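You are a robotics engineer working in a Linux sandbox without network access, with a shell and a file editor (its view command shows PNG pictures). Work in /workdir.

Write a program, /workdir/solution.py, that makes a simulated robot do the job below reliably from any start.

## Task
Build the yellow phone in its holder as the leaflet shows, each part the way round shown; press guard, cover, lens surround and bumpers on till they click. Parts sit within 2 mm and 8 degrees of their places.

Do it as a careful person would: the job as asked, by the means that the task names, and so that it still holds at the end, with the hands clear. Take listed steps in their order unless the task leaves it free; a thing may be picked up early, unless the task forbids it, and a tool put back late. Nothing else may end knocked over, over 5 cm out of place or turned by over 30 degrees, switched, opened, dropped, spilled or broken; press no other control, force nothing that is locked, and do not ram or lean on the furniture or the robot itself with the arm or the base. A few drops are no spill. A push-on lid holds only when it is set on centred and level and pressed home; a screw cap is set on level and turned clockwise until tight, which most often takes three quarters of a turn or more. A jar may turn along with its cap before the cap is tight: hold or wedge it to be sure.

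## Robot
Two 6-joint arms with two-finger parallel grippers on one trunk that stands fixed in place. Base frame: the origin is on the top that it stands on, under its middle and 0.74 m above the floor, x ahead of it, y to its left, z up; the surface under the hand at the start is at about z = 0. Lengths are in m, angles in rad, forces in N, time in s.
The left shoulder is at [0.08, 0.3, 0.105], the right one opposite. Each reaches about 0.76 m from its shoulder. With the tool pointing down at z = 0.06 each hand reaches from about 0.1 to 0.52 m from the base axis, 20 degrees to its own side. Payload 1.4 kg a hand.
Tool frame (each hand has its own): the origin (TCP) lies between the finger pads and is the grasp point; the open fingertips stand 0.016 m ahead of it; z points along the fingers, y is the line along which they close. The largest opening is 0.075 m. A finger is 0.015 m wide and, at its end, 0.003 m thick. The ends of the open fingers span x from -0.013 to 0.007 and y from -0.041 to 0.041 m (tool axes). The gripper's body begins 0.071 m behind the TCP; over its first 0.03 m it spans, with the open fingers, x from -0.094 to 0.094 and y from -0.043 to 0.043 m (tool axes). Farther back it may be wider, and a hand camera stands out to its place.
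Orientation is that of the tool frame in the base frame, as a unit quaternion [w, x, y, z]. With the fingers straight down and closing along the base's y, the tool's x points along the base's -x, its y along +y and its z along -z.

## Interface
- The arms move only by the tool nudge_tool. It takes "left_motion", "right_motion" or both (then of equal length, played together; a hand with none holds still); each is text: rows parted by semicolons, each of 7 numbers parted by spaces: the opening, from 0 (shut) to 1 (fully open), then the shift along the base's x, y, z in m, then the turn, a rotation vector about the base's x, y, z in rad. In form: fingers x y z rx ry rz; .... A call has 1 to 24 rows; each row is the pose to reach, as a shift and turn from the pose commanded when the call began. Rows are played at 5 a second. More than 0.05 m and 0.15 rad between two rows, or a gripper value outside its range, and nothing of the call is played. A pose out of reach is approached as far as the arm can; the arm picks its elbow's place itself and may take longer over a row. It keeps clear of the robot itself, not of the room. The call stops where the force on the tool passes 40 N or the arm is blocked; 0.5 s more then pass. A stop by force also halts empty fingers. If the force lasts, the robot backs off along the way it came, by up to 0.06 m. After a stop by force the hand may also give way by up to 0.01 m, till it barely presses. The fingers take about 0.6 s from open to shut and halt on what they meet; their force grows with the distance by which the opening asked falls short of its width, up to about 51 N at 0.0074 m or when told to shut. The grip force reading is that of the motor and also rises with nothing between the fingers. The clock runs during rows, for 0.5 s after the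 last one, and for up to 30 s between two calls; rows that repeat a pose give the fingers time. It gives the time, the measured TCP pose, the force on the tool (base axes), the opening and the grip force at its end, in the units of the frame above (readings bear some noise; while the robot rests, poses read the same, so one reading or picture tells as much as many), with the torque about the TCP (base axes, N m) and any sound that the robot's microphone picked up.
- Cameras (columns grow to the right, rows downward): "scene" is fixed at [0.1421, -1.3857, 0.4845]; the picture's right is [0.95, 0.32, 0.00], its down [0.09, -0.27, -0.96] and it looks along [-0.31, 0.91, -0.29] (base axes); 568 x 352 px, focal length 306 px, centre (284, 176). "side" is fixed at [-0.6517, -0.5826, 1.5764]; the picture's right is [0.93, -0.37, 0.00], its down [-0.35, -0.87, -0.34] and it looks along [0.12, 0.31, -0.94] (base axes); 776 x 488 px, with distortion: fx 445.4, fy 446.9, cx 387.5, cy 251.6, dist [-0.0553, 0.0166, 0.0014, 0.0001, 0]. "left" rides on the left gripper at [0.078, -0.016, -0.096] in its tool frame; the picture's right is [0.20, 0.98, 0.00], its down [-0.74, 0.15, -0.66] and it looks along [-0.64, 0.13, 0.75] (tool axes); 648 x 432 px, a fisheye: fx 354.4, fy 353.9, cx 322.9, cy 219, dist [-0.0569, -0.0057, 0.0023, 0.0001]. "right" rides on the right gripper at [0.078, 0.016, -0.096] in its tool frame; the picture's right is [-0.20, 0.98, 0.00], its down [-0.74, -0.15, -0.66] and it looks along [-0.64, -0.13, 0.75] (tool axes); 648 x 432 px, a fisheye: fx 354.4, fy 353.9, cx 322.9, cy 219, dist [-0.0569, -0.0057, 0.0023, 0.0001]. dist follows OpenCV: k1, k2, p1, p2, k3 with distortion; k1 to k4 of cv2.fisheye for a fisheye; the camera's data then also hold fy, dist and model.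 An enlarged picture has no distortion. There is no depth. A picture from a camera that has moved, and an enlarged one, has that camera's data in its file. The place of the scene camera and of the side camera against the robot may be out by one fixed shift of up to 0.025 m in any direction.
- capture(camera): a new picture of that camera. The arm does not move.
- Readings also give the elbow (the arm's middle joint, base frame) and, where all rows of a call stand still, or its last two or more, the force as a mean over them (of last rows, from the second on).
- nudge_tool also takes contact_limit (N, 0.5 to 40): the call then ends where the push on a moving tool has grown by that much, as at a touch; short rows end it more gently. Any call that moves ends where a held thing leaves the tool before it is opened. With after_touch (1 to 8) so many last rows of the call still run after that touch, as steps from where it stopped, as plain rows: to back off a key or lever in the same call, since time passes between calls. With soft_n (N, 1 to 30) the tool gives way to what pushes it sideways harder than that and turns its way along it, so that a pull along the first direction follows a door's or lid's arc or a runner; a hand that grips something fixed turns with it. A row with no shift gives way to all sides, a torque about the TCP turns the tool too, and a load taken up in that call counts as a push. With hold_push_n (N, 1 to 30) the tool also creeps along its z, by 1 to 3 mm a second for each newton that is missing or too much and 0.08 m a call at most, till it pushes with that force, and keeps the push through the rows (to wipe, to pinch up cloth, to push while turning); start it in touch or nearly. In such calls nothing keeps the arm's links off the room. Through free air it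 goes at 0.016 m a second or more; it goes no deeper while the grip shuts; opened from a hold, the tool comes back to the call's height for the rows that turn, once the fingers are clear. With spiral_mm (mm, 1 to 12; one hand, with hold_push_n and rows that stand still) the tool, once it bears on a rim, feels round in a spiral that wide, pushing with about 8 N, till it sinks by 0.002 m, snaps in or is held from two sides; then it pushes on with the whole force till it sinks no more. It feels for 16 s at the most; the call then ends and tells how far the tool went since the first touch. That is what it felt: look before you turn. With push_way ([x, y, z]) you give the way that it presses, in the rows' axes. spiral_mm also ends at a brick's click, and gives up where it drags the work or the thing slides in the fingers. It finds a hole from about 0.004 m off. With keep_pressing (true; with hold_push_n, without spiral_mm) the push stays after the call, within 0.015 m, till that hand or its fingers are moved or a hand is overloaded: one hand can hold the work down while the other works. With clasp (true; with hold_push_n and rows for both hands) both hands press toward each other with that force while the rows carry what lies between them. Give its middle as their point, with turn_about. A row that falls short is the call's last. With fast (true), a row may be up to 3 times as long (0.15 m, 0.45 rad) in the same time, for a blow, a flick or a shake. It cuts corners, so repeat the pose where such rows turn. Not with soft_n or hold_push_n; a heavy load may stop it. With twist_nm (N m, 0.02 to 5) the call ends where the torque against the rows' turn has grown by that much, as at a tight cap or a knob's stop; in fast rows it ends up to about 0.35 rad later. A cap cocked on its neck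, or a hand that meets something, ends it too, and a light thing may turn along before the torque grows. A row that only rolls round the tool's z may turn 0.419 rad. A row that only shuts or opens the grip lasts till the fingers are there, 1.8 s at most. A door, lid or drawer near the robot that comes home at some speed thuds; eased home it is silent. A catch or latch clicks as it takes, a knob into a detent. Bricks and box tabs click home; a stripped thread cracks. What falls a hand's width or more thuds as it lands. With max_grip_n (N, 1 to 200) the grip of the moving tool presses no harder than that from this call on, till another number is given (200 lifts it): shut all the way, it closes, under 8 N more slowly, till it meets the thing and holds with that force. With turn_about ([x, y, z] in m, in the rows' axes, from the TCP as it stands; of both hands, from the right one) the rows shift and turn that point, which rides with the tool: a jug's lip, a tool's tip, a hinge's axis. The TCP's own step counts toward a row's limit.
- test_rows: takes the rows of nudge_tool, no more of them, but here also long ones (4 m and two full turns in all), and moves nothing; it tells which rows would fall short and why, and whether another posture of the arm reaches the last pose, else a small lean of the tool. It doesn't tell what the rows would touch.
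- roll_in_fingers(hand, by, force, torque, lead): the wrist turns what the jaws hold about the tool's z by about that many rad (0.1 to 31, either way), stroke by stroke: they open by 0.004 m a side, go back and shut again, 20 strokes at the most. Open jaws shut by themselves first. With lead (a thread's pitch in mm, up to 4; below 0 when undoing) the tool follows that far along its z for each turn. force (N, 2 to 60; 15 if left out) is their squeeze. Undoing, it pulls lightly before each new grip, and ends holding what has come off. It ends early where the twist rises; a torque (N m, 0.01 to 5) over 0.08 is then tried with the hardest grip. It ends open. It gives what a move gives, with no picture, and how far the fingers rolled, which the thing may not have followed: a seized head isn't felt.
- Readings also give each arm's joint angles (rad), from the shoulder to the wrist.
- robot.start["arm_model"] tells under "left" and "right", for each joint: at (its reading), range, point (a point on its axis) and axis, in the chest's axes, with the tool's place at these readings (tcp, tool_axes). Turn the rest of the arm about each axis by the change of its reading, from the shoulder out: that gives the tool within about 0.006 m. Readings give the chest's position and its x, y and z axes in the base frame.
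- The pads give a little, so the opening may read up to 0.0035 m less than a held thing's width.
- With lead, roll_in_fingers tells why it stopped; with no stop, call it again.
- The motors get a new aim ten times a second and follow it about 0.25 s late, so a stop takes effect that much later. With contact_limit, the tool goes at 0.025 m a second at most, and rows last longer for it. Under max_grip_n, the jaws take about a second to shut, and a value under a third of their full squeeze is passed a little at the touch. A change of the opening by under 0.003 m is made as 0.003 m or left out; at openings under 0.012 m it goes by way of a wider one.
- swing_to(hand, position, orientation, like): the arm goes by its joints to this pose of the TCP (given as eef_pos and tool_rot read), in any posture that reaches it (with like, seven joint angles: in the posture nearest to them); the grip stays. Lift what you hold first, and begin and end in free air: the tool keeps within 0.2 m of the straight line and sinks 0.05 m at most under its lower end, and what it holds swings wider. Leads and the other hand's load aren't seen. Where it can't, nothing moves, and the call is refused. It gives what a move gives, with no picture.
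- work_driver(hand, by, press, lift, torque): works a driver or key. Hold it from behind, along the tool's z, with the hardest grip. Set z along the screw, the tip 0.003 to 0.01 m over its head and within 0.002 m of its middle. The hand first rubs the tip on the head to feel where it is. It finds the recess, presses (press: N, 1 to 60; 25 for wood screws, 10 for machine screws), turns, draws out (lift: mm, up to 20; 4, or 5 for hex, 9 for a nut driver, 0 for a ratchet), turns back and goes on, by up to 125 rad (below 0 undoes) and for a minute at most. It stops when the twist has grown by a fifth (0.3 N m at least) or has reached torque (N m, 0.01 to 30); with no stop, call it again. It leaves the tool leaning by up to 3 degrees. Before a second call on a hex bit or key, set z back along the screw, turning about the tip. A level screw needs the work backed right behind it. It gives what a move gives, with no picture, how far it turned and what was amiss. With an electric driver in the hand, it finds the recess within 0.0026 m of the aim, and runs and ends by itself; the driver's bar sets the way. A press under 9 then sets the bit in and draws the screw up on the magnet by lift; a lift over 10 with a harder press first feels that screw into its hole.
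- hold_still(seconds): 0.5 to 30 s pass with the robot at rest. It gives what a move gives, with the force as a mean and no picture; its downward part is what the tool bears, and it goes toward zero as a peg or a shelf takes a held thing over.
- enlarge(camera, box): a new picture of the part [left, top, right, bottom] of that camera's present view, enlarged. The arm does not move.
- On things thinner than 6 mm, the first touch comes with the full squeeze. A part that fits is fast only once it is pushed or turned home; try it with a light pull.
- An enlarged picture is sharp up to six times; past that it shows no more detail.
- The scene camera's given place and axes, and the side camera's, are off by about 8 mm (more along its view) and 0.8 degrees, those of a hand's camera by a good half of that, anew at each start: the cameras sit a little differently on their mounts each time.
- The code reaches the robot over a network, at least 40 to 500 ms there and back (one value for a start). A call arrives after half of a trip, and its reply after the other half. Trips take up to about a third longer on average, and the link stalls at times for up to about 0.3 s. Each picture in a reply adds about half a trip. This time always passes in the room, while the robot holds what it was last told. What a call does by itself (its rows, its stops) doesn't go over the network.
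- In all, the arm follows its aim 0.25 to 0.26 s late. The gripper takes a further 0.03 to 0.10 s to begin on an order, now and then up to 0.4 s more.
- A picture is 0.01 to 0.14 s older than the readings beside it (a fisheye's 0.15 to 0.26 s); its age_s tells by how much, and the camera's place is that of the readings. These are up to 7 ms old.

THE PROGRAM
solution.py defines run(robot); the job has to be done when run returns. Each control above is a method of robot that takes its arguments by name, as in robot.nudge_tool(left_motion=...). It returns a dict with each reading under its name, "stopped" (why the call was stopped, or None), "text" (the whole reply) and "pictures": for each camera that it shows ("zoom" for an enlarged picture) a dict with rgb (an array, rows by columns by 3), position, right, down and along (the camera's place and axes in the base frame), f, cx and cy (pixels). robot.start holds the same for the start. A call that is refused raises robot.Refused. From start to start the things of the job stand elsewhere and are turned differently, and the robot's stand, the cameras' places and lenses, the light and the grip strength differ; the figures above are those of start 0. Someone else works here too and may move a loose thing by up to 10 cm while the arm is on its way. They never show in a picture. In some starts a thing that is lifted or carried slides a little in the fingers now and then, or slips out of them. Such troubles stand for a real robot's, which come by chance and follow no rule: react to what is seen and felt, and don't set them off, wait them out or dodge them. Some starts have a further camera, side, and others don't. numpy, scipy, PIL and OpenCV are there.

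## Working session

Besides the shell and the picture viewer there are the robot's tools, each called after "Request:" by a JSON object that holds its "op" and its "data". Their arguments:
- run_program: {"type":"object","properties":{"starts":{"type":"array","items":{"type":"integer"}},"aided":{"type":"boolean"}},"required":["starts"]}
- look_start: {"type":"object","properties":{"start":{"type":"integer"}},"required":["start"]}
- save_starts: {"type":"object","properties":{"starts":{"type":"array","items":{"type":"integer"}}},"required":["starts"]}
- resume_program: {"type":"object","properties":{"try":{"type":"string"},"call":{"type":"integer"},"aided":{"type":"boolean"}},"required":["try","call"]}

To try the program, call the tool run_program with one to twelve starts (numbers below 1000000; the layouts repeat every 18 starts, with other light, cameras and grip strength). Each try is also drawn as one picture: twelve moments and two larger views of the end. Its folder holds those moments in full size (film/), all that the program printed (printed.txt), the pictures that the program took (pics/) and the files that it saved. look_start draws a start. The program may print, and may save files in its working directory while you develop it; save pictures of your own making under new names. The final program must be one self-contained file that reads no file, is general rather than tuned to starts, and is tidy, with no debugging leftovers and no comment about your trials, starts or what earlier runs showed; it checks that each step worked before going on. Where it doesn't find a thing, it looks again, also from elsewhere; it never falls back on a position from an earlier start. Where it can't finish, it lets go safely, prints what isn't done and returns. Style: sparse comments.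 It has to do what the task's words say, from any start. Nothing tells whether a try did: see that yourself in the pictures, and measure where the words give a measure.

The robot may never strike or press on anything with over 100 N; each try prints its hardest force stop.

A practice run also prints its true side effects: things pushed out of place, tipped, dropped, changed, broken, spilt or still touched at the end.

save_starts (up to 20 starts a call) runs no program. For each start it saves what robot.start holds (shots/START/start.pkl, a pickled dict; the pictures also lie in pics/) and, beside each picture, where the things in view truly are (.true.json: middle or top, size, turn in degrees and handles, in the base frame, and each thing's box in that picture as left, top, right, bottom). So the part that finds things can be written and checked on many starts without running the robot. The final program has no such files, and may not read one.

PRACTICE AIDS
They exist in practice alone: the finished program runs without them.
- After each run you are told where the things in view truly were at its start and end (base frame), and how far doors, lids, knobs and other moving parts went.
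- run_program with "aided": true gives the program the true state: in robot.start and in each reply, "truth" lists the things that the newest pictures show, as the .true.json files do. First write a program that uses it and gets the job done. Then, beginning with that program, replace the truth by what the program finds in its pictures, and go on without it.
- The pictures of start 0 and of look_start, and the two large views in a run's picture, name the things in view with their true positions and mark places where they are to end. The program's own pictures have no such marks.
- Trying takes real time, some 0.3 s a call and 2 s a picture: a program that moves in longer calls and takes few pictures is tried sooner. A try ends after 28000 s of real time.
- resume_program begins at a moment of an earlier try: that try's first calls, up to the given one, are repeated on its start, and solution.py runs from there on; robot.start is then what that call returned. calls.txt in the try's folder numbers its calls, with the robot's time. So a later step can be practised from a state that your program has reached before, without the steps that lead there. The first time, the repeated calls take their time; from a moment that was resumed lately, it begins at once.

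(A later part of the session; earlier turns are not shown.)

```bash
cd /workdir; ls; wc -l src/*; cat build.sh
```

```text
__pycache__
build.sh
dev
lib.py
pics
runs
shots
solution.py
src
start0
truth_all.txt
   117 src/a_geometry.py
   142 src/b_shapes.py
   117 src/c_view.py
   102 src/d_rig.py
   332 src/e_arm.py
    79 src/f_locate.py
    80 src/g_parts.py
   156 src/h_bench.py
   411 src/i_sight.py
   261 src/j_plan.py
   557 src/k_work.py
  2354 total
#!/bin/bash
# ./build.sh                -> final solution.py (lines tagged #DBG removed)
# ./build.sh dev/common.py  -> solution.py with tracing
cd /workdir; cat src/*.py | grep -v '#DBG' > lib.py
if [ $# -eq 0 ]; then cp lib.py solution.py; else cat src/*.py "$@" > solution.py; fi
python3 -m py_compile solution.py && wc -l solution.py
```

```bash
cd /workdir; cat src/e_arm.py
```

```text
TIP = pose(16.85 * Z)
OPEN, CRUISE = 75.0, 42.0


def reading_pose(reply, side):
    w, x, y, z = reply[side + '_tool_rot']
    return pose(np.array(reply[side + '_eef_pos']) * 1000, Rotation.from_quat([x, y, z, w]).as_matrix()) @ TIP


def body_distance(points):
    """The distance to the arms' feet and shoulders and to the post between them, in the base frame."""
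    low, high = np.array([[(62, 228, 0), (94, 275, 0), (0, 0, 0), (-7, 0, 0)],
                          [(62, 372, 44), (94, 325, 150), (0, 0, 42), (-7, 0, 400)]])
    points = np.where(Y, abs(points), points)[..., None, :]
    return (norm(points - np.clip(points, low, high)) - (39, 20, 50, 18)).min(-1)


class Chain:
    """The joints of one arm, as read. Works on stacks of postures too."""

    def __init__(self, start, side):
        m = {k: np.array(v) for k, v in start['arm_model'][side].items()}
        self.used = norm(m['axis']) > 0.5
        self.zero, self.limits = m['at'][self.used], m['range'][self.used]
        chest = np.array(start['chest position']) * 1000
        self.points, self.axes = m['point'][self.used] * 1000 + chest, unit(m['axis'][self.used])
        self.tool = pose(m['tcp'] * 1000 + chest, Rotation.from_matrix(m['tool_axes'].T).as_matrix()) @ TIP

    def forward(self, q):
        """The tool's pose and its Jacobian."""
        T = pose(np.zeros(q.shape[:-1] + (3,)))
        axes, points = [], []
        for i, (axis, point) in enumerate(zip(self.axes, self.points)):
            axes.append(T[..., :3, :3] @ axis)
            points.append(T[..., :3, :3] @ point + T[..., :3, 3])
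            R = turn(axis * (q[..., i:i + 1] - self.zero[i]))
            T = T @ pose(point - R @ point, R)
        T = T @ self.tool
        columns = [np.concatenate([np.cross(a, T[..., :3, 3] - p), a], -1) for a, p in zip(axes, points)]
        return T, np.stack(columns, -1)

    def inverse(self, T, q=None):
        """Joint angles for T, and whether they reach it."""
        if q is None:
            q = np.zeros(T.shape[:-2] + (6,)) + self.zero
            wrist = (T @ (inv(self.tool) @ np.r_[self.points[5], 1]))[..., :3] - self.points[0]
            bearing = np.arctan2(wrist[..., 1], wrist[..., 0])
            roll = np.arctan2(-T[..., 0, 1], T[..., 1, 1]) - bearing
            q[..., 0] = bearing * self.axes[0, 2]
            q[..., 5] = ((roll + np.pi) % (2 * np.pi) - np.pi) * np.sign(self.axes[5, 2])
        for _ in range(16):
            now, J = self.forward(q)
            scale = np.array([1, 1, 1, 200, 200, 200])
            miss, J = gap(T, now) * scale, J * scale[:, None]
            if abs(miss).max() < 0.005:
                break
            Jt = np.swapaxes(J, -1, -2)
            step = np.linalg.solve(Jt @ J + 4 * np.eye(6), Jt @ miss[..., None])[..., 0]
            q = q + step * np.minimum(1, 0.4 / (abs(step).max(-1, keepdims=True) + 1e-9))
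        return q, abs(miss).max(-1) < 0.1

    def margin(self, q):
        """The angle left to a joint's limit or to the stretched elbow."""
        return np.minimum(np.minimum(q - self.limits[:, 0], self.limits[:, 1] - q).min(-1), (q[..., 2] - 0.5) / 2)

    def room(self, q, opening):
        """Roughly, the room left between the hand and the robot's own body."""
        T, y = self.forward(q)[0], opening / 2
        balls = np.array([(-4, y, -20, 13), (0, y + 11, -68, 15), (96, 30, -100, 0), (-57, y - 7, -82, 38), (-5, 20, -98, 25)])
        balls = np.vstack([balls, balls * (1, -1, 1, 1)])
        return (body_distance(balls[:, :3] @ np.swapaxes(T[..., :3, :3], -1, -2) + T[..., None, :3, 3]) - balls[:, 3]).min(-1)


class Arm:
    """One arm with its camera. Poses are true ones, in the work axes."""

    # Joint offsets, sag of the three pitch joints, the camera's turn on its mount, the base's shift.
    DOUBT = np.r_[8 * DEG, [3 * DEG] * 5, [4 * DEG / 1000] * 3, [0.4 * DEG] * 3, 40, 40, 2]

    def __init__(self, robot, side, relief):
        self.robot, self.side, self.relief = robot, side, relief
        self.out = 1 if side == 'left' else -1
        self.chain = Chain(robot.start, side)
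        self.lens = {k: v for k, v in robot.start['pictures'][side].items() if k != 'rgb'}
        self.lens_pose = inv(reading_pose(robot.start, side)) @ self.picture_pose(self.lens)
        self.base = pose()
        self.errors = np.zeros(len(self.DOUBT))
        self.sightings, self.barred = [], []
        self.balance = [np.array([0.455, 1, 1.43])]
        self.local = np.zeros(6)
        self.grip, self.load = OPEN, None
        self.parked = self.clicked = self.height_known = False
        self.note(robot.start)
        self.aim = self.read

    @staticmethod
    def picture_pose(p):
        return pose(p['position'] * 1000, Rotation.from_matrix(np.c_[p['right'], p['down'], p['along']]).as_matrix())

    def note(self, reply):
        self.reply = reply
        joints = np.array(reply[self.side + '_joint angles'])[self.chain.used]
        self.read = reading_pose(reply, self.side)
        # The joints give the orientation more finely than the rounded quaternion.
        self.read[:3, :3] = self.chain.forward(joints)[0][:3, :3]
        self.q = self.chain.inverse(self.read, joints)[0]
        self.opening = reply[self.side + '_opening'] * 1000
        self.force = np.array(reply[self.side + '_ft_force'])
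        self.clicked |= any('heard' in line and ('snap' in line or 'click' in line) for line in reply['text'].split('\n'))

    def bend(self, q, errors):
        bend = np.zeros(q.shape) + errors[:6]
        bend[..., 1:4] += errors[6:9] * self.chain.forward(q)[1][..., 2, 1:4]
        return bend

    def true_pose(self, q, errors):
        return self.base @ pose(errors[12:]) @ self.chain.forward(q + self.bend(q, errors))[0]

    def mount(self, errors):
        return pose(R=turn(errors[9:12])) @ self.lens_pose

    @property
    def tool(self):
        return shifted(self.true_pose(self.q, self.errors), self.local[:3], self.local[3:])

    @property
    def camera(self):
        return self.tool @ self.mount(self.errors)

    @property
    def shoulder(self):
        return apply(self.base, (self.chain.points[0] + self.errors[12:]) * (1, 1, 0))

    def joints_for(self, T):
        """The readings at which the tool truly is at T, and their margin to the limits."""
        T = inv(self.base @ pose(self.errors[12:])) @ shifted(T, -self.local[:3], -self.local[3:])
        true, reached = self.chain.inverse(T)
        q = true - self.bend(true - self.bend(true, self.errors), self.errors)
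        return q, np.where(reached, self.chain.margin(q), -9)

    def ease(self, T, opening):
        """The margin at poses, to the robot's body too; there is none near a pose that the robot would not take."""
        q, margin = self.joints_for(T)
        margin = np.minimum(margin, (self.chain.room(q, opening) + 6) / 400)
        for bar in self.barred:
            margin[(norm(T[:, :2, 3] - bar[:2, 3]) < 25) & ((T * bar)[:, :3, :3].sum((1, 2)) > 2.85)] = -9
        return margin

    def unhidden(self, T, point):
        """From which of these poses the robot's own body does not hide a point."""
        rays = point + ((T @ self.lens_pose)[:, :3, 3] - point) * np.linspace(0, 1, 12)[:, None, None]
        room = body_distance(apply(inv(self.base), rays) - self.errors[12:])
        return room.min(0) > np.minimum(room[0] - 5, 3)

    def bar(self, T):
        self.barred.append(T)
        raise Trouble(f'the {self.side} hand did not get to {T[:3, 3].round()}')

    def calibrate(self):
        """Fits the arm's errors to the camera poses that were seen."""
        q, seen, weights = (np.array(column) for column in zip(*self.sightings))

        def misses(errors):
            tools = self.true_pose(q, errors)
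            miss = weights @ gap(seen @ inv(self.mount(errors)), tools)[..., None]
            return np.r_[miss.ravel(), errors / self.DOUBT]

        self.errors = least_squares(misses, self.errors, x_scale=self.DOUBT, loss='soft_l1', f_scale=2.5).x

    def rows(self, path, grip):
        steps = gap(np.array(path) @ inv(TIP), self.aim @ inv(TIP)) / [1000, 1000, 1000, 1, 1, 1]
        return {self.side + '_motion': ';'.join(' '.join(f'{v:.5f}' for v in (grip / OPEN, *step)) for step in steps)}

    def allows(self, poses, grip):
        """Asks the robot whether the hand can go through these poses."""
        q, margins = self.joints_for(poses)
        return margins.min() > 0 and 'short' not in self.robot.test_rows(**self.rows(self.chain.forward(q)[0], grip))['text']

    def play(self, path, grip=None, **options):
        """Plays read poses as rows, and keeps track of what is commanded."""
        self.grip = self.grip if grip is None else grip
        self.note(self.robot.nudge_tool(**self.rows(path, self.grip), **options))
        whole = not (self.reply['stopped'] or 'out of reach' in self.reply['text'])
        self.aim, self.parked = path[-1] if whole else self.read, False
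        if self.load and self.opening < max(self.load.width / 3, self.load.width - 7):
            self.load.part.T, part, self.load = self.tool @ self.load.hold, self.load.part, None
            raise Slipped(part)
        return whole

    def reading_for(self, T):
        q, margin = self.joints_for(T)
        if margin < -0.1:
            raise Trouble(f'the {self.side} hand cannot reach {T[..., :3, 3].round()}')
        return self.chain.forward(q)[0]

    def line(self, T, grip=None, pace=30.0, rest=0, **options):
        """A short straight move."""
        step = gap(self.reading_for(T), self.aim)
        n = int(np.clip(np.ceil(max(norm(step[:3]) / pace, norm(step[3:]) / 0.12)), 1, 24 - rest))
        path = [shifted(self.aim, *(step * k / n).reshape(2, 3)) for k in range(1, n + 1)]
        return self.play(path + path[-1:] * rest, grip, **options)

    def travel(self, T, grip=None, rest=1):
        """A move by the joints that sinks no lower than its ends and goes round what is in the way."""
        self.local = np.zeros(6)
        outline = np.vstack([hand_points(0, self.opening, 2)] + ([self.load.outline] if self.load else []))
        goal, share = self.reading_for(T), np.linspace(0, 1, 200)

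        def bulge(need):
            return np.clip((need - 200 * abs(share - share[:, None])).max(1), 0, 400 * np.minimum(share, 1 - share))[:, None]

        for attempt in range(4):
            q0, q1 = self.chain.inverse(self.aim, self.q)[0], self.chain.inverse(goal)[0]
            q = q0 + (q1 - q0) * share[:, None]
            true = self.true_pose(q, self.errors)
            rise = (true[0, 2, 3] + (true[-1, 2, 3] - true[0, 2, 3]) * share - true[:, 2, 3])[:, None] * Z
            aside = bulge(20 + 10 * attempt - self.chain.room(q, max(self.opening, grip or 0))) * X
            climb = bulge(self.relief.lift(shifted(true, rise + aside), outline, COVER_TOP + 5) + 4) * Z
            path = shifted(self.chain.forward(q)[0], rise + aside + climb)
            steps = gap(path[1:] @ inv(TIP), path[:-1] @ inv(TIP))
            length = np.r_[0, np.cumsum(np.maximum(norm(steps[:, :3]) / (30 if self.load else 42), norm(steps[:, 3:]) / 0.12))]
            n = max(int(np.ceil(length[-1])), 1)
            rows = list(path[np.searchsorted(length, length[-1] * np.arange(1, n) / n)]) + [goal] * (1 + rest)
            if self.play(rows[:24], grip) and len(rows) <= 24 or attempt and norm(gap(goal, self.read) * (1, 1, 1, 99, 99, 99)) < 12:
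                return
        self.bar(T)

    def rise(self, height, grip=None, pace=12.0):
        """Draws the hand up, keeping the fingers in their own planes."""
        way = Z - self.tool[:3, 1] * self.tool[2, 1]
        poses = shifted(self.tool, np.linspace(1, 0.1, 10)[:, None] * height * way / way[2])
        self.line(poses[np.argmax(self.joints_for(poses)[1] > -0.02)], grip, pace)

    def circle(self, T, radii, rise=0.7):
        """Goes round T at the given radii."""
        step = gap(self.reading_for(T), self.aim)
        if norm(step[:3]) > 20 or norm(step[3:]) > 0.08:
            self.line(T, pace=8)
        angles = np.arange(len(radii)) * np.pi / 2
        ways = np.c_[np.cos(angles), np.sin(angles), rise * np.cos(angles + 1)] * np.array(radii)[:, None]
        return self.play(list(shifted(self.reading_for(T), ways)))

    def settle(self, T, within=0.45, rise=0.7, radius=4.0):
        """Comes to rest at T; dying circles free the joints from their friction.

        A lasting miss is taken for sag and made up for, unless that does not help, as when the hand is caught.
        """
        sag = np.zeros((2, 3))
        for k in range(4):
            self.circle(T, np.linspace(radius, 0, 16), rise)
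            miss = gap(self.aim, self.read).reshape(2, 3)
            if norm(miss[0]) < within:
                return True
            if miss[0, 2] < -2.8 or k and norm(miss[0]) > 1.6 and norm(sag[0]) > 1:
                self.aim = shifted(self.aim, *sag)
                return False
            step = miss / (1 + 2.25 / (miss[0] @ miss[0]))
            self.aim, sag = shifted(self.aim, *-step), sag + step
        return True

    def fingers(self, grip, **options):
        return self.play([self.aim] * 2, grip, **options)

    def look(self, point=None, radius=40.0):
        """A picture of the whole view, or an enlarged one of so many mm round a point."""
        if point is None:
            return View(self.robot.capture(camera=self.side)['pictures'][self.side], self.camera)
        whole = View(self.lens, self.camera)
        size = np.array(self.robot.start['pictures'][self.side]['rgb'].shape[1::-1])
        half = np.clip(radius * whole.f[0] / norm(point - whole.eye), 54, 200)
        middle = np.clip(whole.project(np.asarray(point, float)), half, size - half)
        area = [int(v) for v in (*(middle - half), *(middle + half))]
        return View(self.robot.enlarge(camera=self.side, box=area)['pictures']['zoom'], self.camera)

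    def hand_solids(self, tool=None, margin=0.5):
        return placed(finger_solids(self.opening, margin), self.tool if tool is None else tool)

    def hand_hulls(self, tool):
        return [apply(tool, points) for points in finger_hulls(self.opening, 0.3)]

    def find_fingers(self):
        """Sets the camera's place on the hand from a picture of the open fingers."""
        view = self.look(self.tool[:3, 3], 64)
        view.T = self.lens_pose
        points, tangents, outward = finger_edges(OPEN)

        def contrast(inner, _, outer):
            return (outer - inner).mean(-1) * (inner.max(-1) < 150)

        def edges(T):
            return apply(T, points), tangents @ T[:3, :3].T, outward @ T[:3, :3].T, np.ones(len(points)), contrast

        shifts = np.mgrid[-15:16:1.5, -15:16:1.5, -27:28:3].reshape(3, -1).T @ view.T[:3, :3].T
        image = view.smooth(0.5 * view.pixels_per_mm(0 * Z))
        inner, outer = (sample(image, view.project(points + side * outward + shifts[:, None])) for side in (-1.2, 1.2))
        scores = np.clip(contrast(inner, None, outer), -20, 25).mean(1)
        doubt = doubt_in(view.T, (5, 5, 9), [0.45] * 3)
        best = max((Fit(view, edges, pose(shift), doubt, (3, 2, 1, 0.6, 0.4), pose()) for shift in shifts[np.argsort(-scores)[:6]]),
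                   key=lambda fit: fit.support)
        trace('fingers %.2f' % best.support, best.T[:3, 3] @ view.T[:3, :3])  #DBG
        if best.support > 0.7:
            self.lens_pose = inv(best.T) @ self.lens_pose
        return best.support > 0.7

    def fit_rig(self, view, doubt, reaches, trust=(1, 0.2, 0), covered=False, others=()):
        """The tool's pose that puts the rim, the mat's edge and its grid where the view shows them."""
        tool, hand = view.T @ inv(self.mount(self.errors)), finger_solids(self.opening, 0.7)

        def edges(A):
            T = A @ inv(tool)
            eye = apply(inv(T), view.eye)
            sets = rim_edges(eye, covered), mat_edges(eye), GRID
            rows = np.vstack([np.c_[s, np.full(len(s), k)] for k, s in enumerate(sets) if trust[k]])
            points = apply(T, rows[:, :3])
            rows = rows[view.inside(view.project(points)) & (unit(points - view.eye) @ view.T[:3, 2] > 0.65)]
            rows = rows[~hidden(rows[:, :3], eye, placed(hand, inv(T) @ tool) + list(others))]
            normals, kind = rows[:, 3:6] @ T[:3, :3].T, rows[:, 6].astype(int)
            return (apply(T, rows[:, :3]), np.cross(T[:3, 2], normals), normals, np.array(trust)[kind],
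                    rig_contrast(kind))

        fit = Fit(view, edges, tool, doubt, reaches, grain=0.2 if trust[2] else 0)
        fit.T = tool @ inv(fit.T) @ tool
        return fit

    def note_sighting(self, fit):
        """Adds a pose that was seen to the calibration."""
        play = np.diag([0.6, 0.6, 0.4, 0.12 * DEG, 0.12 * DEG, 0.12 * DEG]) ** 2
        seen = inv(fit.information + np.diag([1e-4] * 3 + [1] * 3))
        self.sightings.append((self.q, fit.T @ self.mount(self.errors), np.linalg.cholesky(inv(play + seen)).T))
        self.calibrate()
```

```bash
cd /workdir; cat src/k_work.py
```

```text
PATIENCE = 1800  # Seconds for one part.


class Job:
    """Both arms and what they know of the bench."""

    def __init__(self, robot):
        self.bench = Bench()
        self.arms = [Arm(robot, side, self.bench.fixed) for side in ('left', 'right')]
        self.refuted, self.refusal, self.deadline = [], robot.Refused, np.inf

    @property
    def clock(self):
        return max(arm.reply['clock'] for arm in self.arms)

    @property
    def clicked(self):
        return any(arm.clicked for arm in self.arms)

    def go(self, arm, T, grip=None):
        """Rises, crosses over and comes down to T, with the other arm out of the way."""
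        for other in self.arms:
            if other is not arm:
                park(other)
        step = gap(T, arm.tool)
        if norm(step[:2]) > 6 or norm(step[3:]) > 0.1:
            if arm.tool[2, 3] < CRUISE - 3:
                arm.rise(CRUISE - arm.tool[2, 3])
            if grip is not None and grip < arm.grip:
                arm.fingers(grip)
            arm.travel(shifted(T, max(CRUISE - T[2, 3], 0) * Z), grip, rest=0)
        if not arm.line(T, grip, pace=10, rest=1):
            arm.bar(T)

    def nearest(self, point):
        return sorted(self.arms, key=lambda arm: norm(point - arm.shoulder) + 60 * arm.parked)

    def face(self, point, height, rolls, arms=None):
        """Brings a hand to look at a point; gives its arm, or None."""
        for arm in arms or self.nearest(point):
            for T in facing(arm, point, height, rolls):
                try:
                    self.go(arm, T, OPEN)
                    return arm
                except Trouble:
                    continue
        return None

    def look(self, arm, point, radius, rough, *without):
        """An enlarged view round a point. What it shows of the phone or the mat corrects the hand's pose."""
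        view = arm.look(point, radius)
        others = self.bench.solids(point, 2 * radius, *without)
        if arm.load:
            others += placed(arm.load.part.kind.shape.solids, arm.tool @ arm.load.hold)
        covered = any(part.seated and part.kind is COVER for part in self.bench.parts)
        doubt, reaches = ([3, 3, 2.5] + [0.5 * DEG] * 3, (7, 4, 2, 1, 0.5)) if rough else (
            [1, 1, 1] + [0.2 * DEG] * 3, (2, 1, 0.5))
        trust = (1, 0, 0) if OUTER.covers(point[None])[0] and radius < 100 else (1, 0.3, 0.6)
        fit = arm.fit_rig(view, doubt, reaches, trust, covered, others)
        trace('  rig %.2f' % fit.support, fit.count, gap(fit.T, arm.tool)[:3], gap(fit.T, arm.tool)[3:] / DEG, 'sd', np.sqrt(np.diag(fit.covariance))[:3])  #DBG
        arm.height_known = fit.count > 30 and fit.support > 0.4 and fit.covariance[2, 2] < 0.25
        if fit.count > 30 and fit.support > 0.4:
            if rough and fit.count > 80 and len(arm.sightings) < 30:
                arm.note_sighting(fit)
            arm.local = gap(fit.T, arm.true_pose(arm.q, arm.errors))
        view.T = arm.camera
        return view

    def scan(self, point, roll, arms=None):
        """A view from high up of what lies round a point, with its arm; or None."""
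        rolls = (roll, 0.7 * roll, 0) if roll else (0, 1.3, -1.3)
        if arm := self.face(point, 150, rolls, arms):
            view = self.look(arm, point, 110, True)
            log('tile', arm, view, P=point)  #DBG
            return view, arm
        return None

    def is_new(self, part):
        return self.bench.lacks(part.kind) and not part.among(self.refuted) and not any(
            part.overlaps(other) for other in self.bench.parts)

    def survey(self):
        """Finds the phone with both hands, then the leaflet and the parts."""
        for arm, other in zip(self.arms, self.arms[::-1]):
            park(other)
            settle_in(arm)
        self.bench.add_robot(*(arm.shoulder for arm in self.arms))
        scans = []
        for arm in self.arms[::-1]:
            for point, roll in tiles(arm, self.bench.robot):
                if not any(norm(point - seen) < 1 for _, _, seen in scans) and (scan := self.scan(point, roll, [arm])):
                    scans.append((*scan, point))
        foot = find_leaflet([view for view, _, _ in scans])
        trace('leaflet', foot is not None and foot[:2, 3])  #DBG
        if foot is not None:
            self.bench.add_leaflet(foot)
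        for thorough in (False, True):
            kinds = [kind for kind in KINDS if self.bench.lacks(kind)]
            for part in by_worth(part for view, arm, point in scans if kinds
                                 for part in sift(Sight(view, arm, self.bench), kinds, point, (340, 340), thorough)):
                if (thorough or part.sure) and self.is_new(part):
                    self.bench.add(part)
                    trace('  adopt', describe(part))  #DBG

    def leads(self, kind, near, shift):
        """Likely finds of a part, first round a point and then all over the bench; the doubtful ones last."""
        near = np.r_[near[:2], MAT_TOP]
        around = [(near, 0)] + [(near + turn(Z * a * DEG) @ X * 60, roll)
                                for a, roll in ((0, 1.3), (90, -1.3), (180, 1.3), (270, -1.3))]
        everywhere = sorted((tile for arm in self.arms for tile in tiles(arm, self.bench.robot)),
                            key=lambda tile: norm(tile[0] - near))
        doubtful = []
        for stops in (around, everywhere):
            for point, roll in stops:
                if scan := self.scan(point + shift, roll):
                    sight = Sight(*scan, self.bench)
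                    found = by_worth(sift(sight, [kind], point + shift, (340, 340), True) + [
                        part for part in sight.traced(kind, point) if part.support > 0.6 and part.share > -0.3])
                    trace('  leads', [describe(part) for part in found[:3]])  #DBG
                    doubtful += found
                    yield from (part for part in found if part.sure)
            fresh = (part for part in by_worth(doubtful) if self.is_new(part))
            yield from islice(fresh, 2 if stops is around else 5)

    def search(self, kind, near):
        for shift in (0 * X, 30 * X + 45 * Y, 30 * X - 45 * Y):
            for lead in self.leads(kind, near, shift):
                if self.is_new(lead) and (part := self.inspect(lead)):
                    return part
            if self.clock > self.deadline:
                break
            self.refuted.clear()
            # It may have been taken for another part.
            for other in list(self.bench.parts):
                if other in self.bench.parts and not other.seated and self.bench.lacks(kind) and mistakable(kind, other.kind):
                    self.inspect(other)
            if not self.bench.lacks(kind):
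                raise Trouble(f'the {kind.name} was taken for another part')
        raise Lost(f'the {kind.name} was not found')

    def inspect(self, part):
        """Has a close look at a part, from more sides if in doubt. Gives it as it truly lies, or None."""
        kind, point = part.kind, part.middle
        self.bench.parts = [known for known in self.bench.parts if known is not part]
        rivals = [other for other in KINDS if mistakable(kind, other) and (
            self.bench.lacks(other) or any(known.kind is other and not known.sure for known in self.bench.parts))]
        sights, guesses, best = [], [], None
        for rolls in ((0, 0.7, -0.7), (1.3, 1.8, 0.7), (-1.3, -1.8, -0.7)):
            if arm := self.face(point, 55, rolls):
                sights.append(Sight(self.look(arm, point, max(60, kind.radius + 20), True), arm, self.bench))
                guesses += sights[-1].examine(rivals, part)[:6]
                best = next(iter(by_worth(agreed(sights, guesses) if sights[1:] else guesses)), None)
                trace('  inspect', describe(best))  #DBG
                log('inspect', arm, sights[-1].view, parts=[best])  #DBG
                if plain(best, sights) if best and best.worth > 0 else sights[1:]:
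                    break
        if best:
            best.T = true_way_up(best, sights)
            ground = self.bench.relief().at(apply(best.T, best.kind.shape.faces[:, :3]))
            rest = levelled(best, ground.max())
            if np.ptp(ground) < 0.1 and (abs(gap(rest.T, best.T)[2:5]) < (1.5, 2.5 * DEG, 2.5 * DEG)).all():
                best.T = rest.T
        if best and self.credible(best):
            if not self.bench.lacks(best.kind):
                self.bench.parts.remove(min((known for known in self.bench.parts if known.kind is best.kind and not known.seated),
                                            key=lambda known: known.worth))
            self.bench.add(best)
            if best.kind is kind:
                return best
        self.refuted.append(part)
        return None

    def credible(self, part):
        """On the phone a part's colours may not stand out, so its outline will do till the fingers find otherwise."""
        outlined = lies_at(part, nearest_place(part)) or part.support > 0.55 and OUTER.covers(part.middle[None])[0]
        return part.support > 0.4 and (part.share > min(0, 1 - 1.5 * part.support) or (
            outlined and part.share > -0.45 and part.worth > 0 and not part.among(self.refuted)))

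    def refute(self, part):
        self.bench.parts.remove(part)
        self.refuted.append(part)

    def feel_ground(self, arm, T):
        """Learns the hand's height by touching what lies under the open fingers at T."""
        relief, tips = self.bench.relief(), hand_points(arm.opening - 0.6, arm.opening, 0)
        for depth in range(5, 14, 4):
            arm.line(shifted(T, (relief.lift(T, tips) - depth) * Z), pace=2, rest=1)
            if arm.read[2, 3] - arm.aim[2, 3] > 3:
                trace('  ground', relief.lift(arm.tool, tips))  #DBG
                arm.local[2] += np.clip(relief.lift(arm.tool, tips), -4, 4)
                return

    def track(self, arm, move, rough):
        """Finds the part anew from the hand that is about to take it."""
        part = move.part
        sight = Sight(self.look(arm, part.middle, max(60, part.kind.radius + 15), rough, part), arm, self.bench, [part])
        shift, spin = (3, 4) if rough else (1.5, 2)
        doubt = doubt_in(pose(), (shift, shift, 0.05), (0.1, 0.1, spin)) if part.flat else doubt_in(
            pose(), (shift, shift, 0.5), [spin] * 3)
        seen = sight.follow(part, 2 * shift, doubt)
        trace('  track', describe(seen), gap(seen.T, part.T)[:3], gap(seen.T, part.T)[3:] / DEG)  #DBG
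        log('track', arm, sight.view, parts=[seen])  #DBG
        if seen.support < 0.35 or seen.share < -0.55 or seen.T[:3, 2] @ part.T[:3, 2] < 0.7:
            arm.barred.append(part.T @ inv(move.hold))
            raise Trouble(f'the {part.kind.name} is not as it was')
        part.T = seen.T
        return part.T @ inv(move.hold)

    def pick(self, move):
        arm, part = move.arm, move.part
        tool = part.T @ inv(move.hold)
        up = unit(Z - tool[:3, 1] * tool[2, 1])
        self.go(arm, shifted(tool, 18 * up), move.opening)
        tool, between = self.track(arm, move, True), False
        for _ in range(5):
            if not between:
                arm.line(shifted(tool, (part.kind.size[2] + 5) * up), pace=4)
                arm.settle(shifted(tool, (part.kind.size[2] + 5) * up), 1)
                tool = self.track(arm, move, False)
                if not arm.line(tool, pace=3):
                    arm.bar(tool)
                if part.flat and not arm.height_known and part.bottom < 1:
                    self.feel_ground(arm, tool)
            between = arm.settle(tool, 0.6, 0.35, min(2 + (move.opening - move.width) / 4, 4))
            tool = self.track(arm, move, False)
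            miss = gap(tool, arm.tool)[:3] @ tool[:3, :3]
            trace('  miss', miss)  #DBG
            if (abs(miss) < (1.2, 1, 0.6 if part.kind.chunky else 0.45)).all():
                break
        # Rubber is met gently, lest it shoot out of the fingers.
        grip, force = (7, 5) if part.kind is BUMPER else (0, 18)
        arm.fingers(grip, max_grip_n=force)
        arm.fingers(0)
        trace('  held', arm.opening, move.width)  #DBG
        if not -(6.5 if part.kind is BUMPER else 2.2) < arm.opening - move.width < 1.2:
            arm.barred.append(tool)
            if arm.opening < 1 and part.share < 0:
                self.refute(part)
            elif arm.opening > 1:
                arm.fingers(move.opening, max_grip_n=200)
            raise Trouble(f'the fingers did not get hold of the {part.kind.name}')
        # The pads have centred the part and squared it to themselves.
        hold = inv(arm.tool) @ part.T
        way = hold[:3, :3] @ move.hold[1, :3]
        hold = shifted(hold, spin=np.cross(way, Y) * (Z + X if part.kind.symmetry else X))
        move.hold = shifted(hold, -apply(hold, part.kind.body.z[1] / 2 * Z)[1] * Y)
        arm.load = move
        self.bench.parts.remove(part)
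        arm.rise(8, pace=4)

    def shove(self, part, planner):
        """Pushes a part along the ground with one finger, if there is a way to."""
        arm = min(self.arms, key=lambda arm: norm(part.middle - arm.shoulder))
        park(arm)
        for (start, end), opening in planner.shoves(arm, part)[:100]:
            inward = unit((arm.shoulder - start[:3, 3]) * (1, 1, 0))
            above = shifted(start, CRUISE * Z)
            if arm.allows(shifted(np.array([shifted(above, -70 * inward), above, start, end]), 3 * inward), opening):
                break
        else:
            return False
        trace('===== shove', arm.side, start[:3, 3], end[:3, 3], start[:3, 2], opening)  #DBG
        move = Move(arm, part, inv(start) @ part.T, 0, opening, None, 0)
        self.go(arm, shifted(start, 20 * Z), opening)
        off = gap(self.track(arm, move, True), start)[:3] * (1, 1, 0)
        arm.settle(shifted(start, off + (part.kind.size[2] + 5) * Z), 1)
        self.feel_ground(arm, shifted(start, off))
        arm.line(shifted(start, off + 0.5 * Z), pace=3, rest=1)
        arm.line(shifted(end, off + 0.5 * Z), pace=4, rest=1)
        part.T = shifted(part.T, end[:3, 3] - start[:3, 3])
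        arm.line(shifted(arm.tool, 3 * unit(start[:3, 3] - end[:3, 3])), pace=4)
        arm.rise(15, pace=5)
        return True

    def drag(self, part, angle):
        """Draws a part along under the shut fingertips, at an angle to the way onto the phone."""
        way = turn(Z * angle) @ unit(np.clip(part.middle, -35 * Y, 35 * Y) - part.middle * (1, 1, 0) + 1e-6 * X)
        hull, step = apply(part.T, part.kind.body.hull()), min(2 * part.kind.radius, 40) * way
        lead = 0.3 * part.middle + 0.7 * hull[hull @ way > (hull @ way).max() - 3].mean(0)
        ground = self.bench.relief(part).at(apply(part.T, part.kind.shape.faces[:, :3]) + step).max()
        if not (arm := self.face(lead, 55, (0, 0.7, -0.7))):
            raise Trouble(f'no way to take the {part.kind.name}')
        trace('===== shove drag', arm.side, lead, step)  #DBG
        self.look(arm, lead, 60, True)
        top = pose(np.r_[lead[:2], hull[:, 2].max() + 4], arm.tool[:3, :3])
        arm.fingers(0)
        arm.settle(top, 1)
        top[2, 3] = min(lead[2], ground + part.kind.body.z[1]) - 4
        arm.line(top, pace=3, rest=1)
        arm.line(shifted(top, step), pace=4, rest=1)
        part.T = shifted(part.T, step / 2)
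        arm.rise(20, pace=5)

    def in_hand(self, arm, move, view, prior, rough):
        """The hold as the view shows it."""
        part, tool = Part(move.part.kind, arm.tool @ move.hold), arm.tool
        sight = Sight(view, arm, self.bench)
        if rough:
            seen = sight.follow(part, 4, doubt_in(tool, (1.5, 0.3, 1.5), (0.5, 6, 0.7)), tool[:3, 1])
            slide = gap(seen.T, part.T)
            if norm(slide[:3]) > 1.2 or norm(slide[3:]) > 3 * DEG:
                prior = inv(tool) @ seen.T
            trace('  slide', describe(seen), slide[:3], slide[3:] / DEG)  #DBG
            part = seen
        seen = sight.judge(part.kind, part.T, doubt_in(tool, (0.4, 0.25, 0.25), (0.3, 0.6, 0.6)), (1, 0.6, 0.4), tool @ prior)
        if seen.support < 0.65:
            slid = sight.follow(seen, 3, doubt_in(tool, (1.5, 0.4, 1), (3, 6, 2)), tool[:3, 1])
            if slid.support > max(seen.support + 0.15, 0.55):
                trace('  slide', describe(slid), gap(slid.T, seen.T)[:3], gap(slid.T, seen.T)[3:] / DEG)  #DBG
                seen, prior = slid, inv(tool) @ slid.T
        move.hold = inv(tool) @ seen.T
        trace('  in hand', describe(seen), gap(move.hold, prior)[:3], gap(move.hold, prior)[3:] / DEG)  #DBG
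        log('in hand', arm, view, parts=[seen])  #DBG
        return prior

    def let_go(self, arm):
        """Opens just enough. Fingers that jam on something would lift it, so they try again higher up."""
        move, opening = arm.load, min(arm.load.width + 2.6, OPEN)
        for _ in range(4):
            move.part.T, arm.load = arm.tool @ move.hold, None
            arm.fingers(opening, max_grip_n=200)
            arm.fingers(opening)
            if arm.opening > opening - 0.8:
                break
            trace('  JAMMED', arm.opening, opening)  #DBG
            arm.fingers(0)
            arm.rise(2, pace=1)
        self.bench.parts.append(move.part)
        arm.rise(14, pace=3)

    def stage(self, move):
        """Sets the held part down on the mat."""
        arm, relief = move.arm, self.bench.relief()
        self.go(arm, shifted(move.goal @ inv(move.hold), 10 * Z))
        view = self.look(arm, arm.tool[:3, 3], 65, True)
        self.in_hand(arm, move, view, move.hold, True)
        goal = move.goal if tilt_of(move.goal @ inv(move.hold)) > 139 * DEG else arm.tool @ move.hold
        tool = goal @ inv(move.hold)
        points = np.vstack([move.outline, hand_points(move.width, move.width + 3, 0)])
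        tool = shifted(tool, relief.lift(tool, points) * Z)
        arm.settle(shifted(tool, 2 * Z), 1)
        arm.line(shifted(tool, -1.2 * Z), pace=1, rest=1)
        self.let_go(arm)

    def line_up(self, move, prior, height, rough=False):
        """Looks at the held part and gives its miss from the pose at that height over its goal."""
        arm, goal = move.arm, move.goal
        view = self.look(arm, goal[:3, 3] + 5 * Z, view_radius(move.part.kind, goal), rough)
        prior[:] = self.in_hand(arm, move, view, prior, rough)
        miss = gap(shifted(goal, height * Z), arm.tool @ move.hold)
        trace('  miss', miss[:3], miss[3:] / DEG)  #DBG
        return norm(miss[:2]) + abs(miss[5]) * move.part.kind.radius / 2, -miss[2]

    def insert(self, move):
        """Lines the held part up over its place, and lowers it in or lets it drop the last bit."""
        arm, kind, relief, prior = move.arm, move.part.kind, self.bench.relief(), move.hold.copy()

        def at(height):
            return shifted(move.goal @ inv(move.hold), height * Z)

        high = max(kind.mouth, move.clear(relief)) + 2.5
        self.go(arm, at(high + 3))
        self.line_up(move, prior, high + 3, True)
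        caught = True
        for k in range(7):
            low = max(kind.mouth, move.drop(relief)) + 0.8
            if caught and high > low + 3:
                for _ in range(3):
                    arm.settle(at(high), 0.5)
                    if self.line_up(move, prior, high)[0] < 0.6:
                        break
                arm.line(at(low), pace=2)
            arm.settle(at(low), 0.35, 0.45)
            aside, above = self.line_up(move, prior, low)
            caught = above > 1.3
            trace('  down %.1f/%.1f/%.1f' % (high, low, above))  #DBG
            if aside < 0.36 + 0.07 * k and above < 0.7 + 0.1 * k:
                break
        drop = move.drop(relief)
        trace('  drop', drop, 'mouth', kind.mouth)  #DBG
        if drop < kind.mouth - 0.5:
            arm.circle(at(drop - 1.5), np.r_[0, 1, 2, 2.5, np.linspace(3, 0, 12)], 0.15)
            if drop > 0.5:
                arm.circle(at(drop + 0.3), np.linspace(2, 0, 8))
        self.let_go(arm)

    def touch(self, arm, top, height):
        """Comes down lightly on something; if the hand strays on the way, again with that made up for."""
        aim = top
        for k in range(3):
            if k:
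                trace('  STRAY', gap(arm.tool, top)[:2])  #DBG
                aim = shifted(aim, 0.8 * gap(top, arm.tool)[:3] * (1, 1, 0))
                arm.rise(height + 4, pace=4)
            arm.settle(shifted(aim, height * Z), 0.7)
            arm.line(shifted(aim, -5 * Z), pace=2, rest=1)
            if norm(gap(top, arm.tool)[:2]) < 2.2:
                break

    def push(self, arm, top, most):
        """Presses ever harder, keeping the hand from tipping, till it clicks."""
        lean = np.zeros(3)
        for depth in range(13, 100, 7):
            if self.clicked or arm.force[2] > most or not arm.line(shifted(top, -depth * Z, lean), pace=3, rest=1):
                break
            lean += gap(top, arm.tool)[3:]
        arm.line(shifted(top, -4 * Z), pace=8, rest=1)

    def seat(self, part):
        """Presses a part home, rubbing it about if it sits too high, and checks that it is in."""
        kind, goal = part.kind, nearest_place(part)
        point, radius = goal[:3, 3] + 3 * Z, view_radius(part.kind, goal)
        part.T = goal
        options = [(*pressing_pose(arm, part, self.bench.relief(), self.bench.relief(part)), arm) for arm in self.arms]
        _, top, opening, arm = min(options, key=lambda option: option[0])
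        if top is None:
            raise Trouble(f'no way to press the {kind.name}')
        if arm.parked:
            self.go(arm, shifted(top, 20 * Z), OPEN)
        for rub in (0, 4, 6):
            sight = Sight(self.look(arm, point, radius, not arm.local.any(), part), arm, self.bench, [part])
            seen = sight.follow(Part(kind, shifted(goal, kind.clicks * Z)), 3, doubt_in(goal, (1.5, 1.5, 0.7), (4, 4, 4)))
            off = gap(seen.T, goal)
            trace('  left', describe(seen), off[:3], off[3:] / DEG)  #DBG
            log('left', arm, sight.view, parts=[seen])  #DBG
            if seen.support < 0.3 or seen.share < -0.6 or not lies_at(seen, goal):
                break
            self.go(arm, shifted(top, 9 * Z), opening)
            self.look(arm, point, radius, True)
            if rub:
                self.touch(arm, shifted(top, off[:3] * (1, 1, 0)), 5 + kind.clicks)
                arm.circle(shifted(top, -3 * Z), np.r_[0, 1, 2, 3, [rub] * 6, np.linspace(rub, 0, 12)], 0)
                arm.rise(8, pace=4)
            self.touch(arm, top, 3 + kind.clicks)
            if kind.clicks:
                self.push(arm, top, kind.push)
                part.seated = self.clicked
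                trace('  pressed', rub, '0', self.clicked, arm.side)  #DBG
            else:
                self.look(arm, point, radius, False)
                heights = heights_over(part, arm.tool)
                part.seated = heights.min() < 1.1 and heights.max() > -1.1 and off[2] < 2 and norm(off[3:5]) < 5.5 * DEG
                trace('  pressed', rub, 'high %.2f %.2f' % (heights.min(), heights.max()), gap(arm.tool, top)[:2])  #DBG
            arm.rise(16, pace=5)
            if part.seated:
                return
            arm.fingers(OPEN)
            if not kind.clicks and heights.max() < -1.4:
                self.refute(part)
                raise Trouble(f'the {kind.name} is not where it seemed to be')
        part.T = seen.T if seen.support > 0.3 else goal
        raise Trouble(f'the {kind.name} did not go home')

    def free_hands(self):
        """Sets down what a hand still holds, and lifts it clear."""
        for arm in self.arms:
            if arm.load:
                part = arm.load.part
                spot = min(free_spots([arm], part.kind, self.bench.relief()), key=lambda spot: norm(spot - arm.tool[:3, 3]))
                arm.load.goal = pose(spot + 5 * Z, (arm.tool @ arm.load.hold)[:3, :3])
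                self.stage(arm.load)
            elif not arm.parked and arm.tool[2, 3] < CRUISE - 3:
                arm.fingers(max(arm.grip, min(arm.opening + 4, OPEN)) if arm.opening > 3 else arm.grip, max_grip_n=200)
                arm.rise(CRUISE - arm.tool[2, 3], pace=6)

    def install(self, kind, place):
        near, coaxed, angle = place[:3, 3], False, 0
        for arm in self.arms:
            arm.clicked, arm.barred = False, []
        self.deadline = self.clock + PATIENCE
        for _ in range(24):
            if self.clock > self.deadline:
                break
            try:
                self.free_hands()
                loose = [part for part in self.bench.parts if part.kind is kind and not part.seated]
                part = min(loose, key=lambda part: norm(part.middle - place[:3, 3]), default=None)
                near = part.middle if part else near
                part = part and self.inspect(part) or self.search(kind, near)
                planner = Planner(self.arms, self.bench, part, place)
                move = planner.plan(part)
                if lies_at(part, place) and not (move and coaxed):
                    coaxed = True
                    return self.seat(part)
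                if not move:
                    for arm in self.arms:
                        arm.barred.clear()
                    if not self.shove(part, planner):
                        self.drag(part, angle)
                        angle += 2.4
                    continue
                trace('=====', kind.name, move.arm.side, 'final' if move.final else 'relay', 'cost %.1f' % move.cost, 'hold', move.hold[:3, 3], 'tilts', 180 - tilt_of(part.T @ inv(move.hold)) / DEG, 180 - tilt_of(move.goal @ inv(move.hold)) / DEG, move.width, move.opening, move.goal[:3, 3])  #DBG
                self.pick(move)
                self.arms[0].clicked = self.arms[1].clicked = coaxed = False
                if not move.final:
                    self.stage(move)
                    continue
                self.insert(move)
                coaxed = True
                return self.seat(part)
            except Slipped as trouble:
                print(f'{kind.name}: it slipped out of the fingers')
                trace('!!! slipped')  #DBG
                fallen = trouble.args[0]
                fallen.T = shifted(fallen.T, self.bench.relief().lift(fallen.T, kind.hull) * Z)
                self.bench.parts.append(fallen)
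            except (Trouble, self.refusal) as trouble:
                print(f'{kind.name}: {trouble}')
                trace('!!!', trouble)  #DBG
        raise Lost(f'the {kind.name} is not in its place')


def mistakable(kind, other):
    return 0.6 < other.radius / kind.radius < 1.6


def nearest_place(part):
    """Of the poses that are right for a part, the one nearest to its own."""
    places = [T for place in part.kind.places for T in part.kind.alike(place)]
    return min(places, key=lambda T: norm(gap(T, part.T) * (1, 1, 1, 10, 10, 10)))


def lies_at(part, place):
    """Whether a part is so near its place that a finger can coax it in."""
    offs = gap(part.kind.alike(place), part.T)
    return norm(offs[0, :2]) < 5 and norm(offs[:, 3:]).min() < 25 * DEG


def heights_over(part, tool):
    """How far the shut fingers stand over a part, were they a little off to this side or that."""
    relief = Relief()
    relief.add(part)
    return -relief.lift(shifted(tool, 0.7 * np.array([X, Y, -X, -Y])), hand_points(-0.6, 0, 0))


def view_radius(kind, goal):
    """Wide enough to show the part and the nearer end of the phone."""
    return max(45, kind.radius + 15, 92 - abs(goal[1, 3]))


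def run(robot):
    job = Job(robot)
    steps = [(kind, place) for kind in KINDS for place in kind.places]
    try:
        job.survey()
        while steps:
            job.install(*steps[0])
            steps.pop(0)
    except (Trouble, Lost, robot.Refused) as trouble:
        print(f'Gave up: {trouble}. Not built in:', ', '.join(kind.name for kind, _ in steps))
    for step in (job.free_hands, *(partial(park, arm) for arm in job.arms)):
        try:
            step()
        except (Trouble, robot.Refused) as trouble:
            print(trouble)
```

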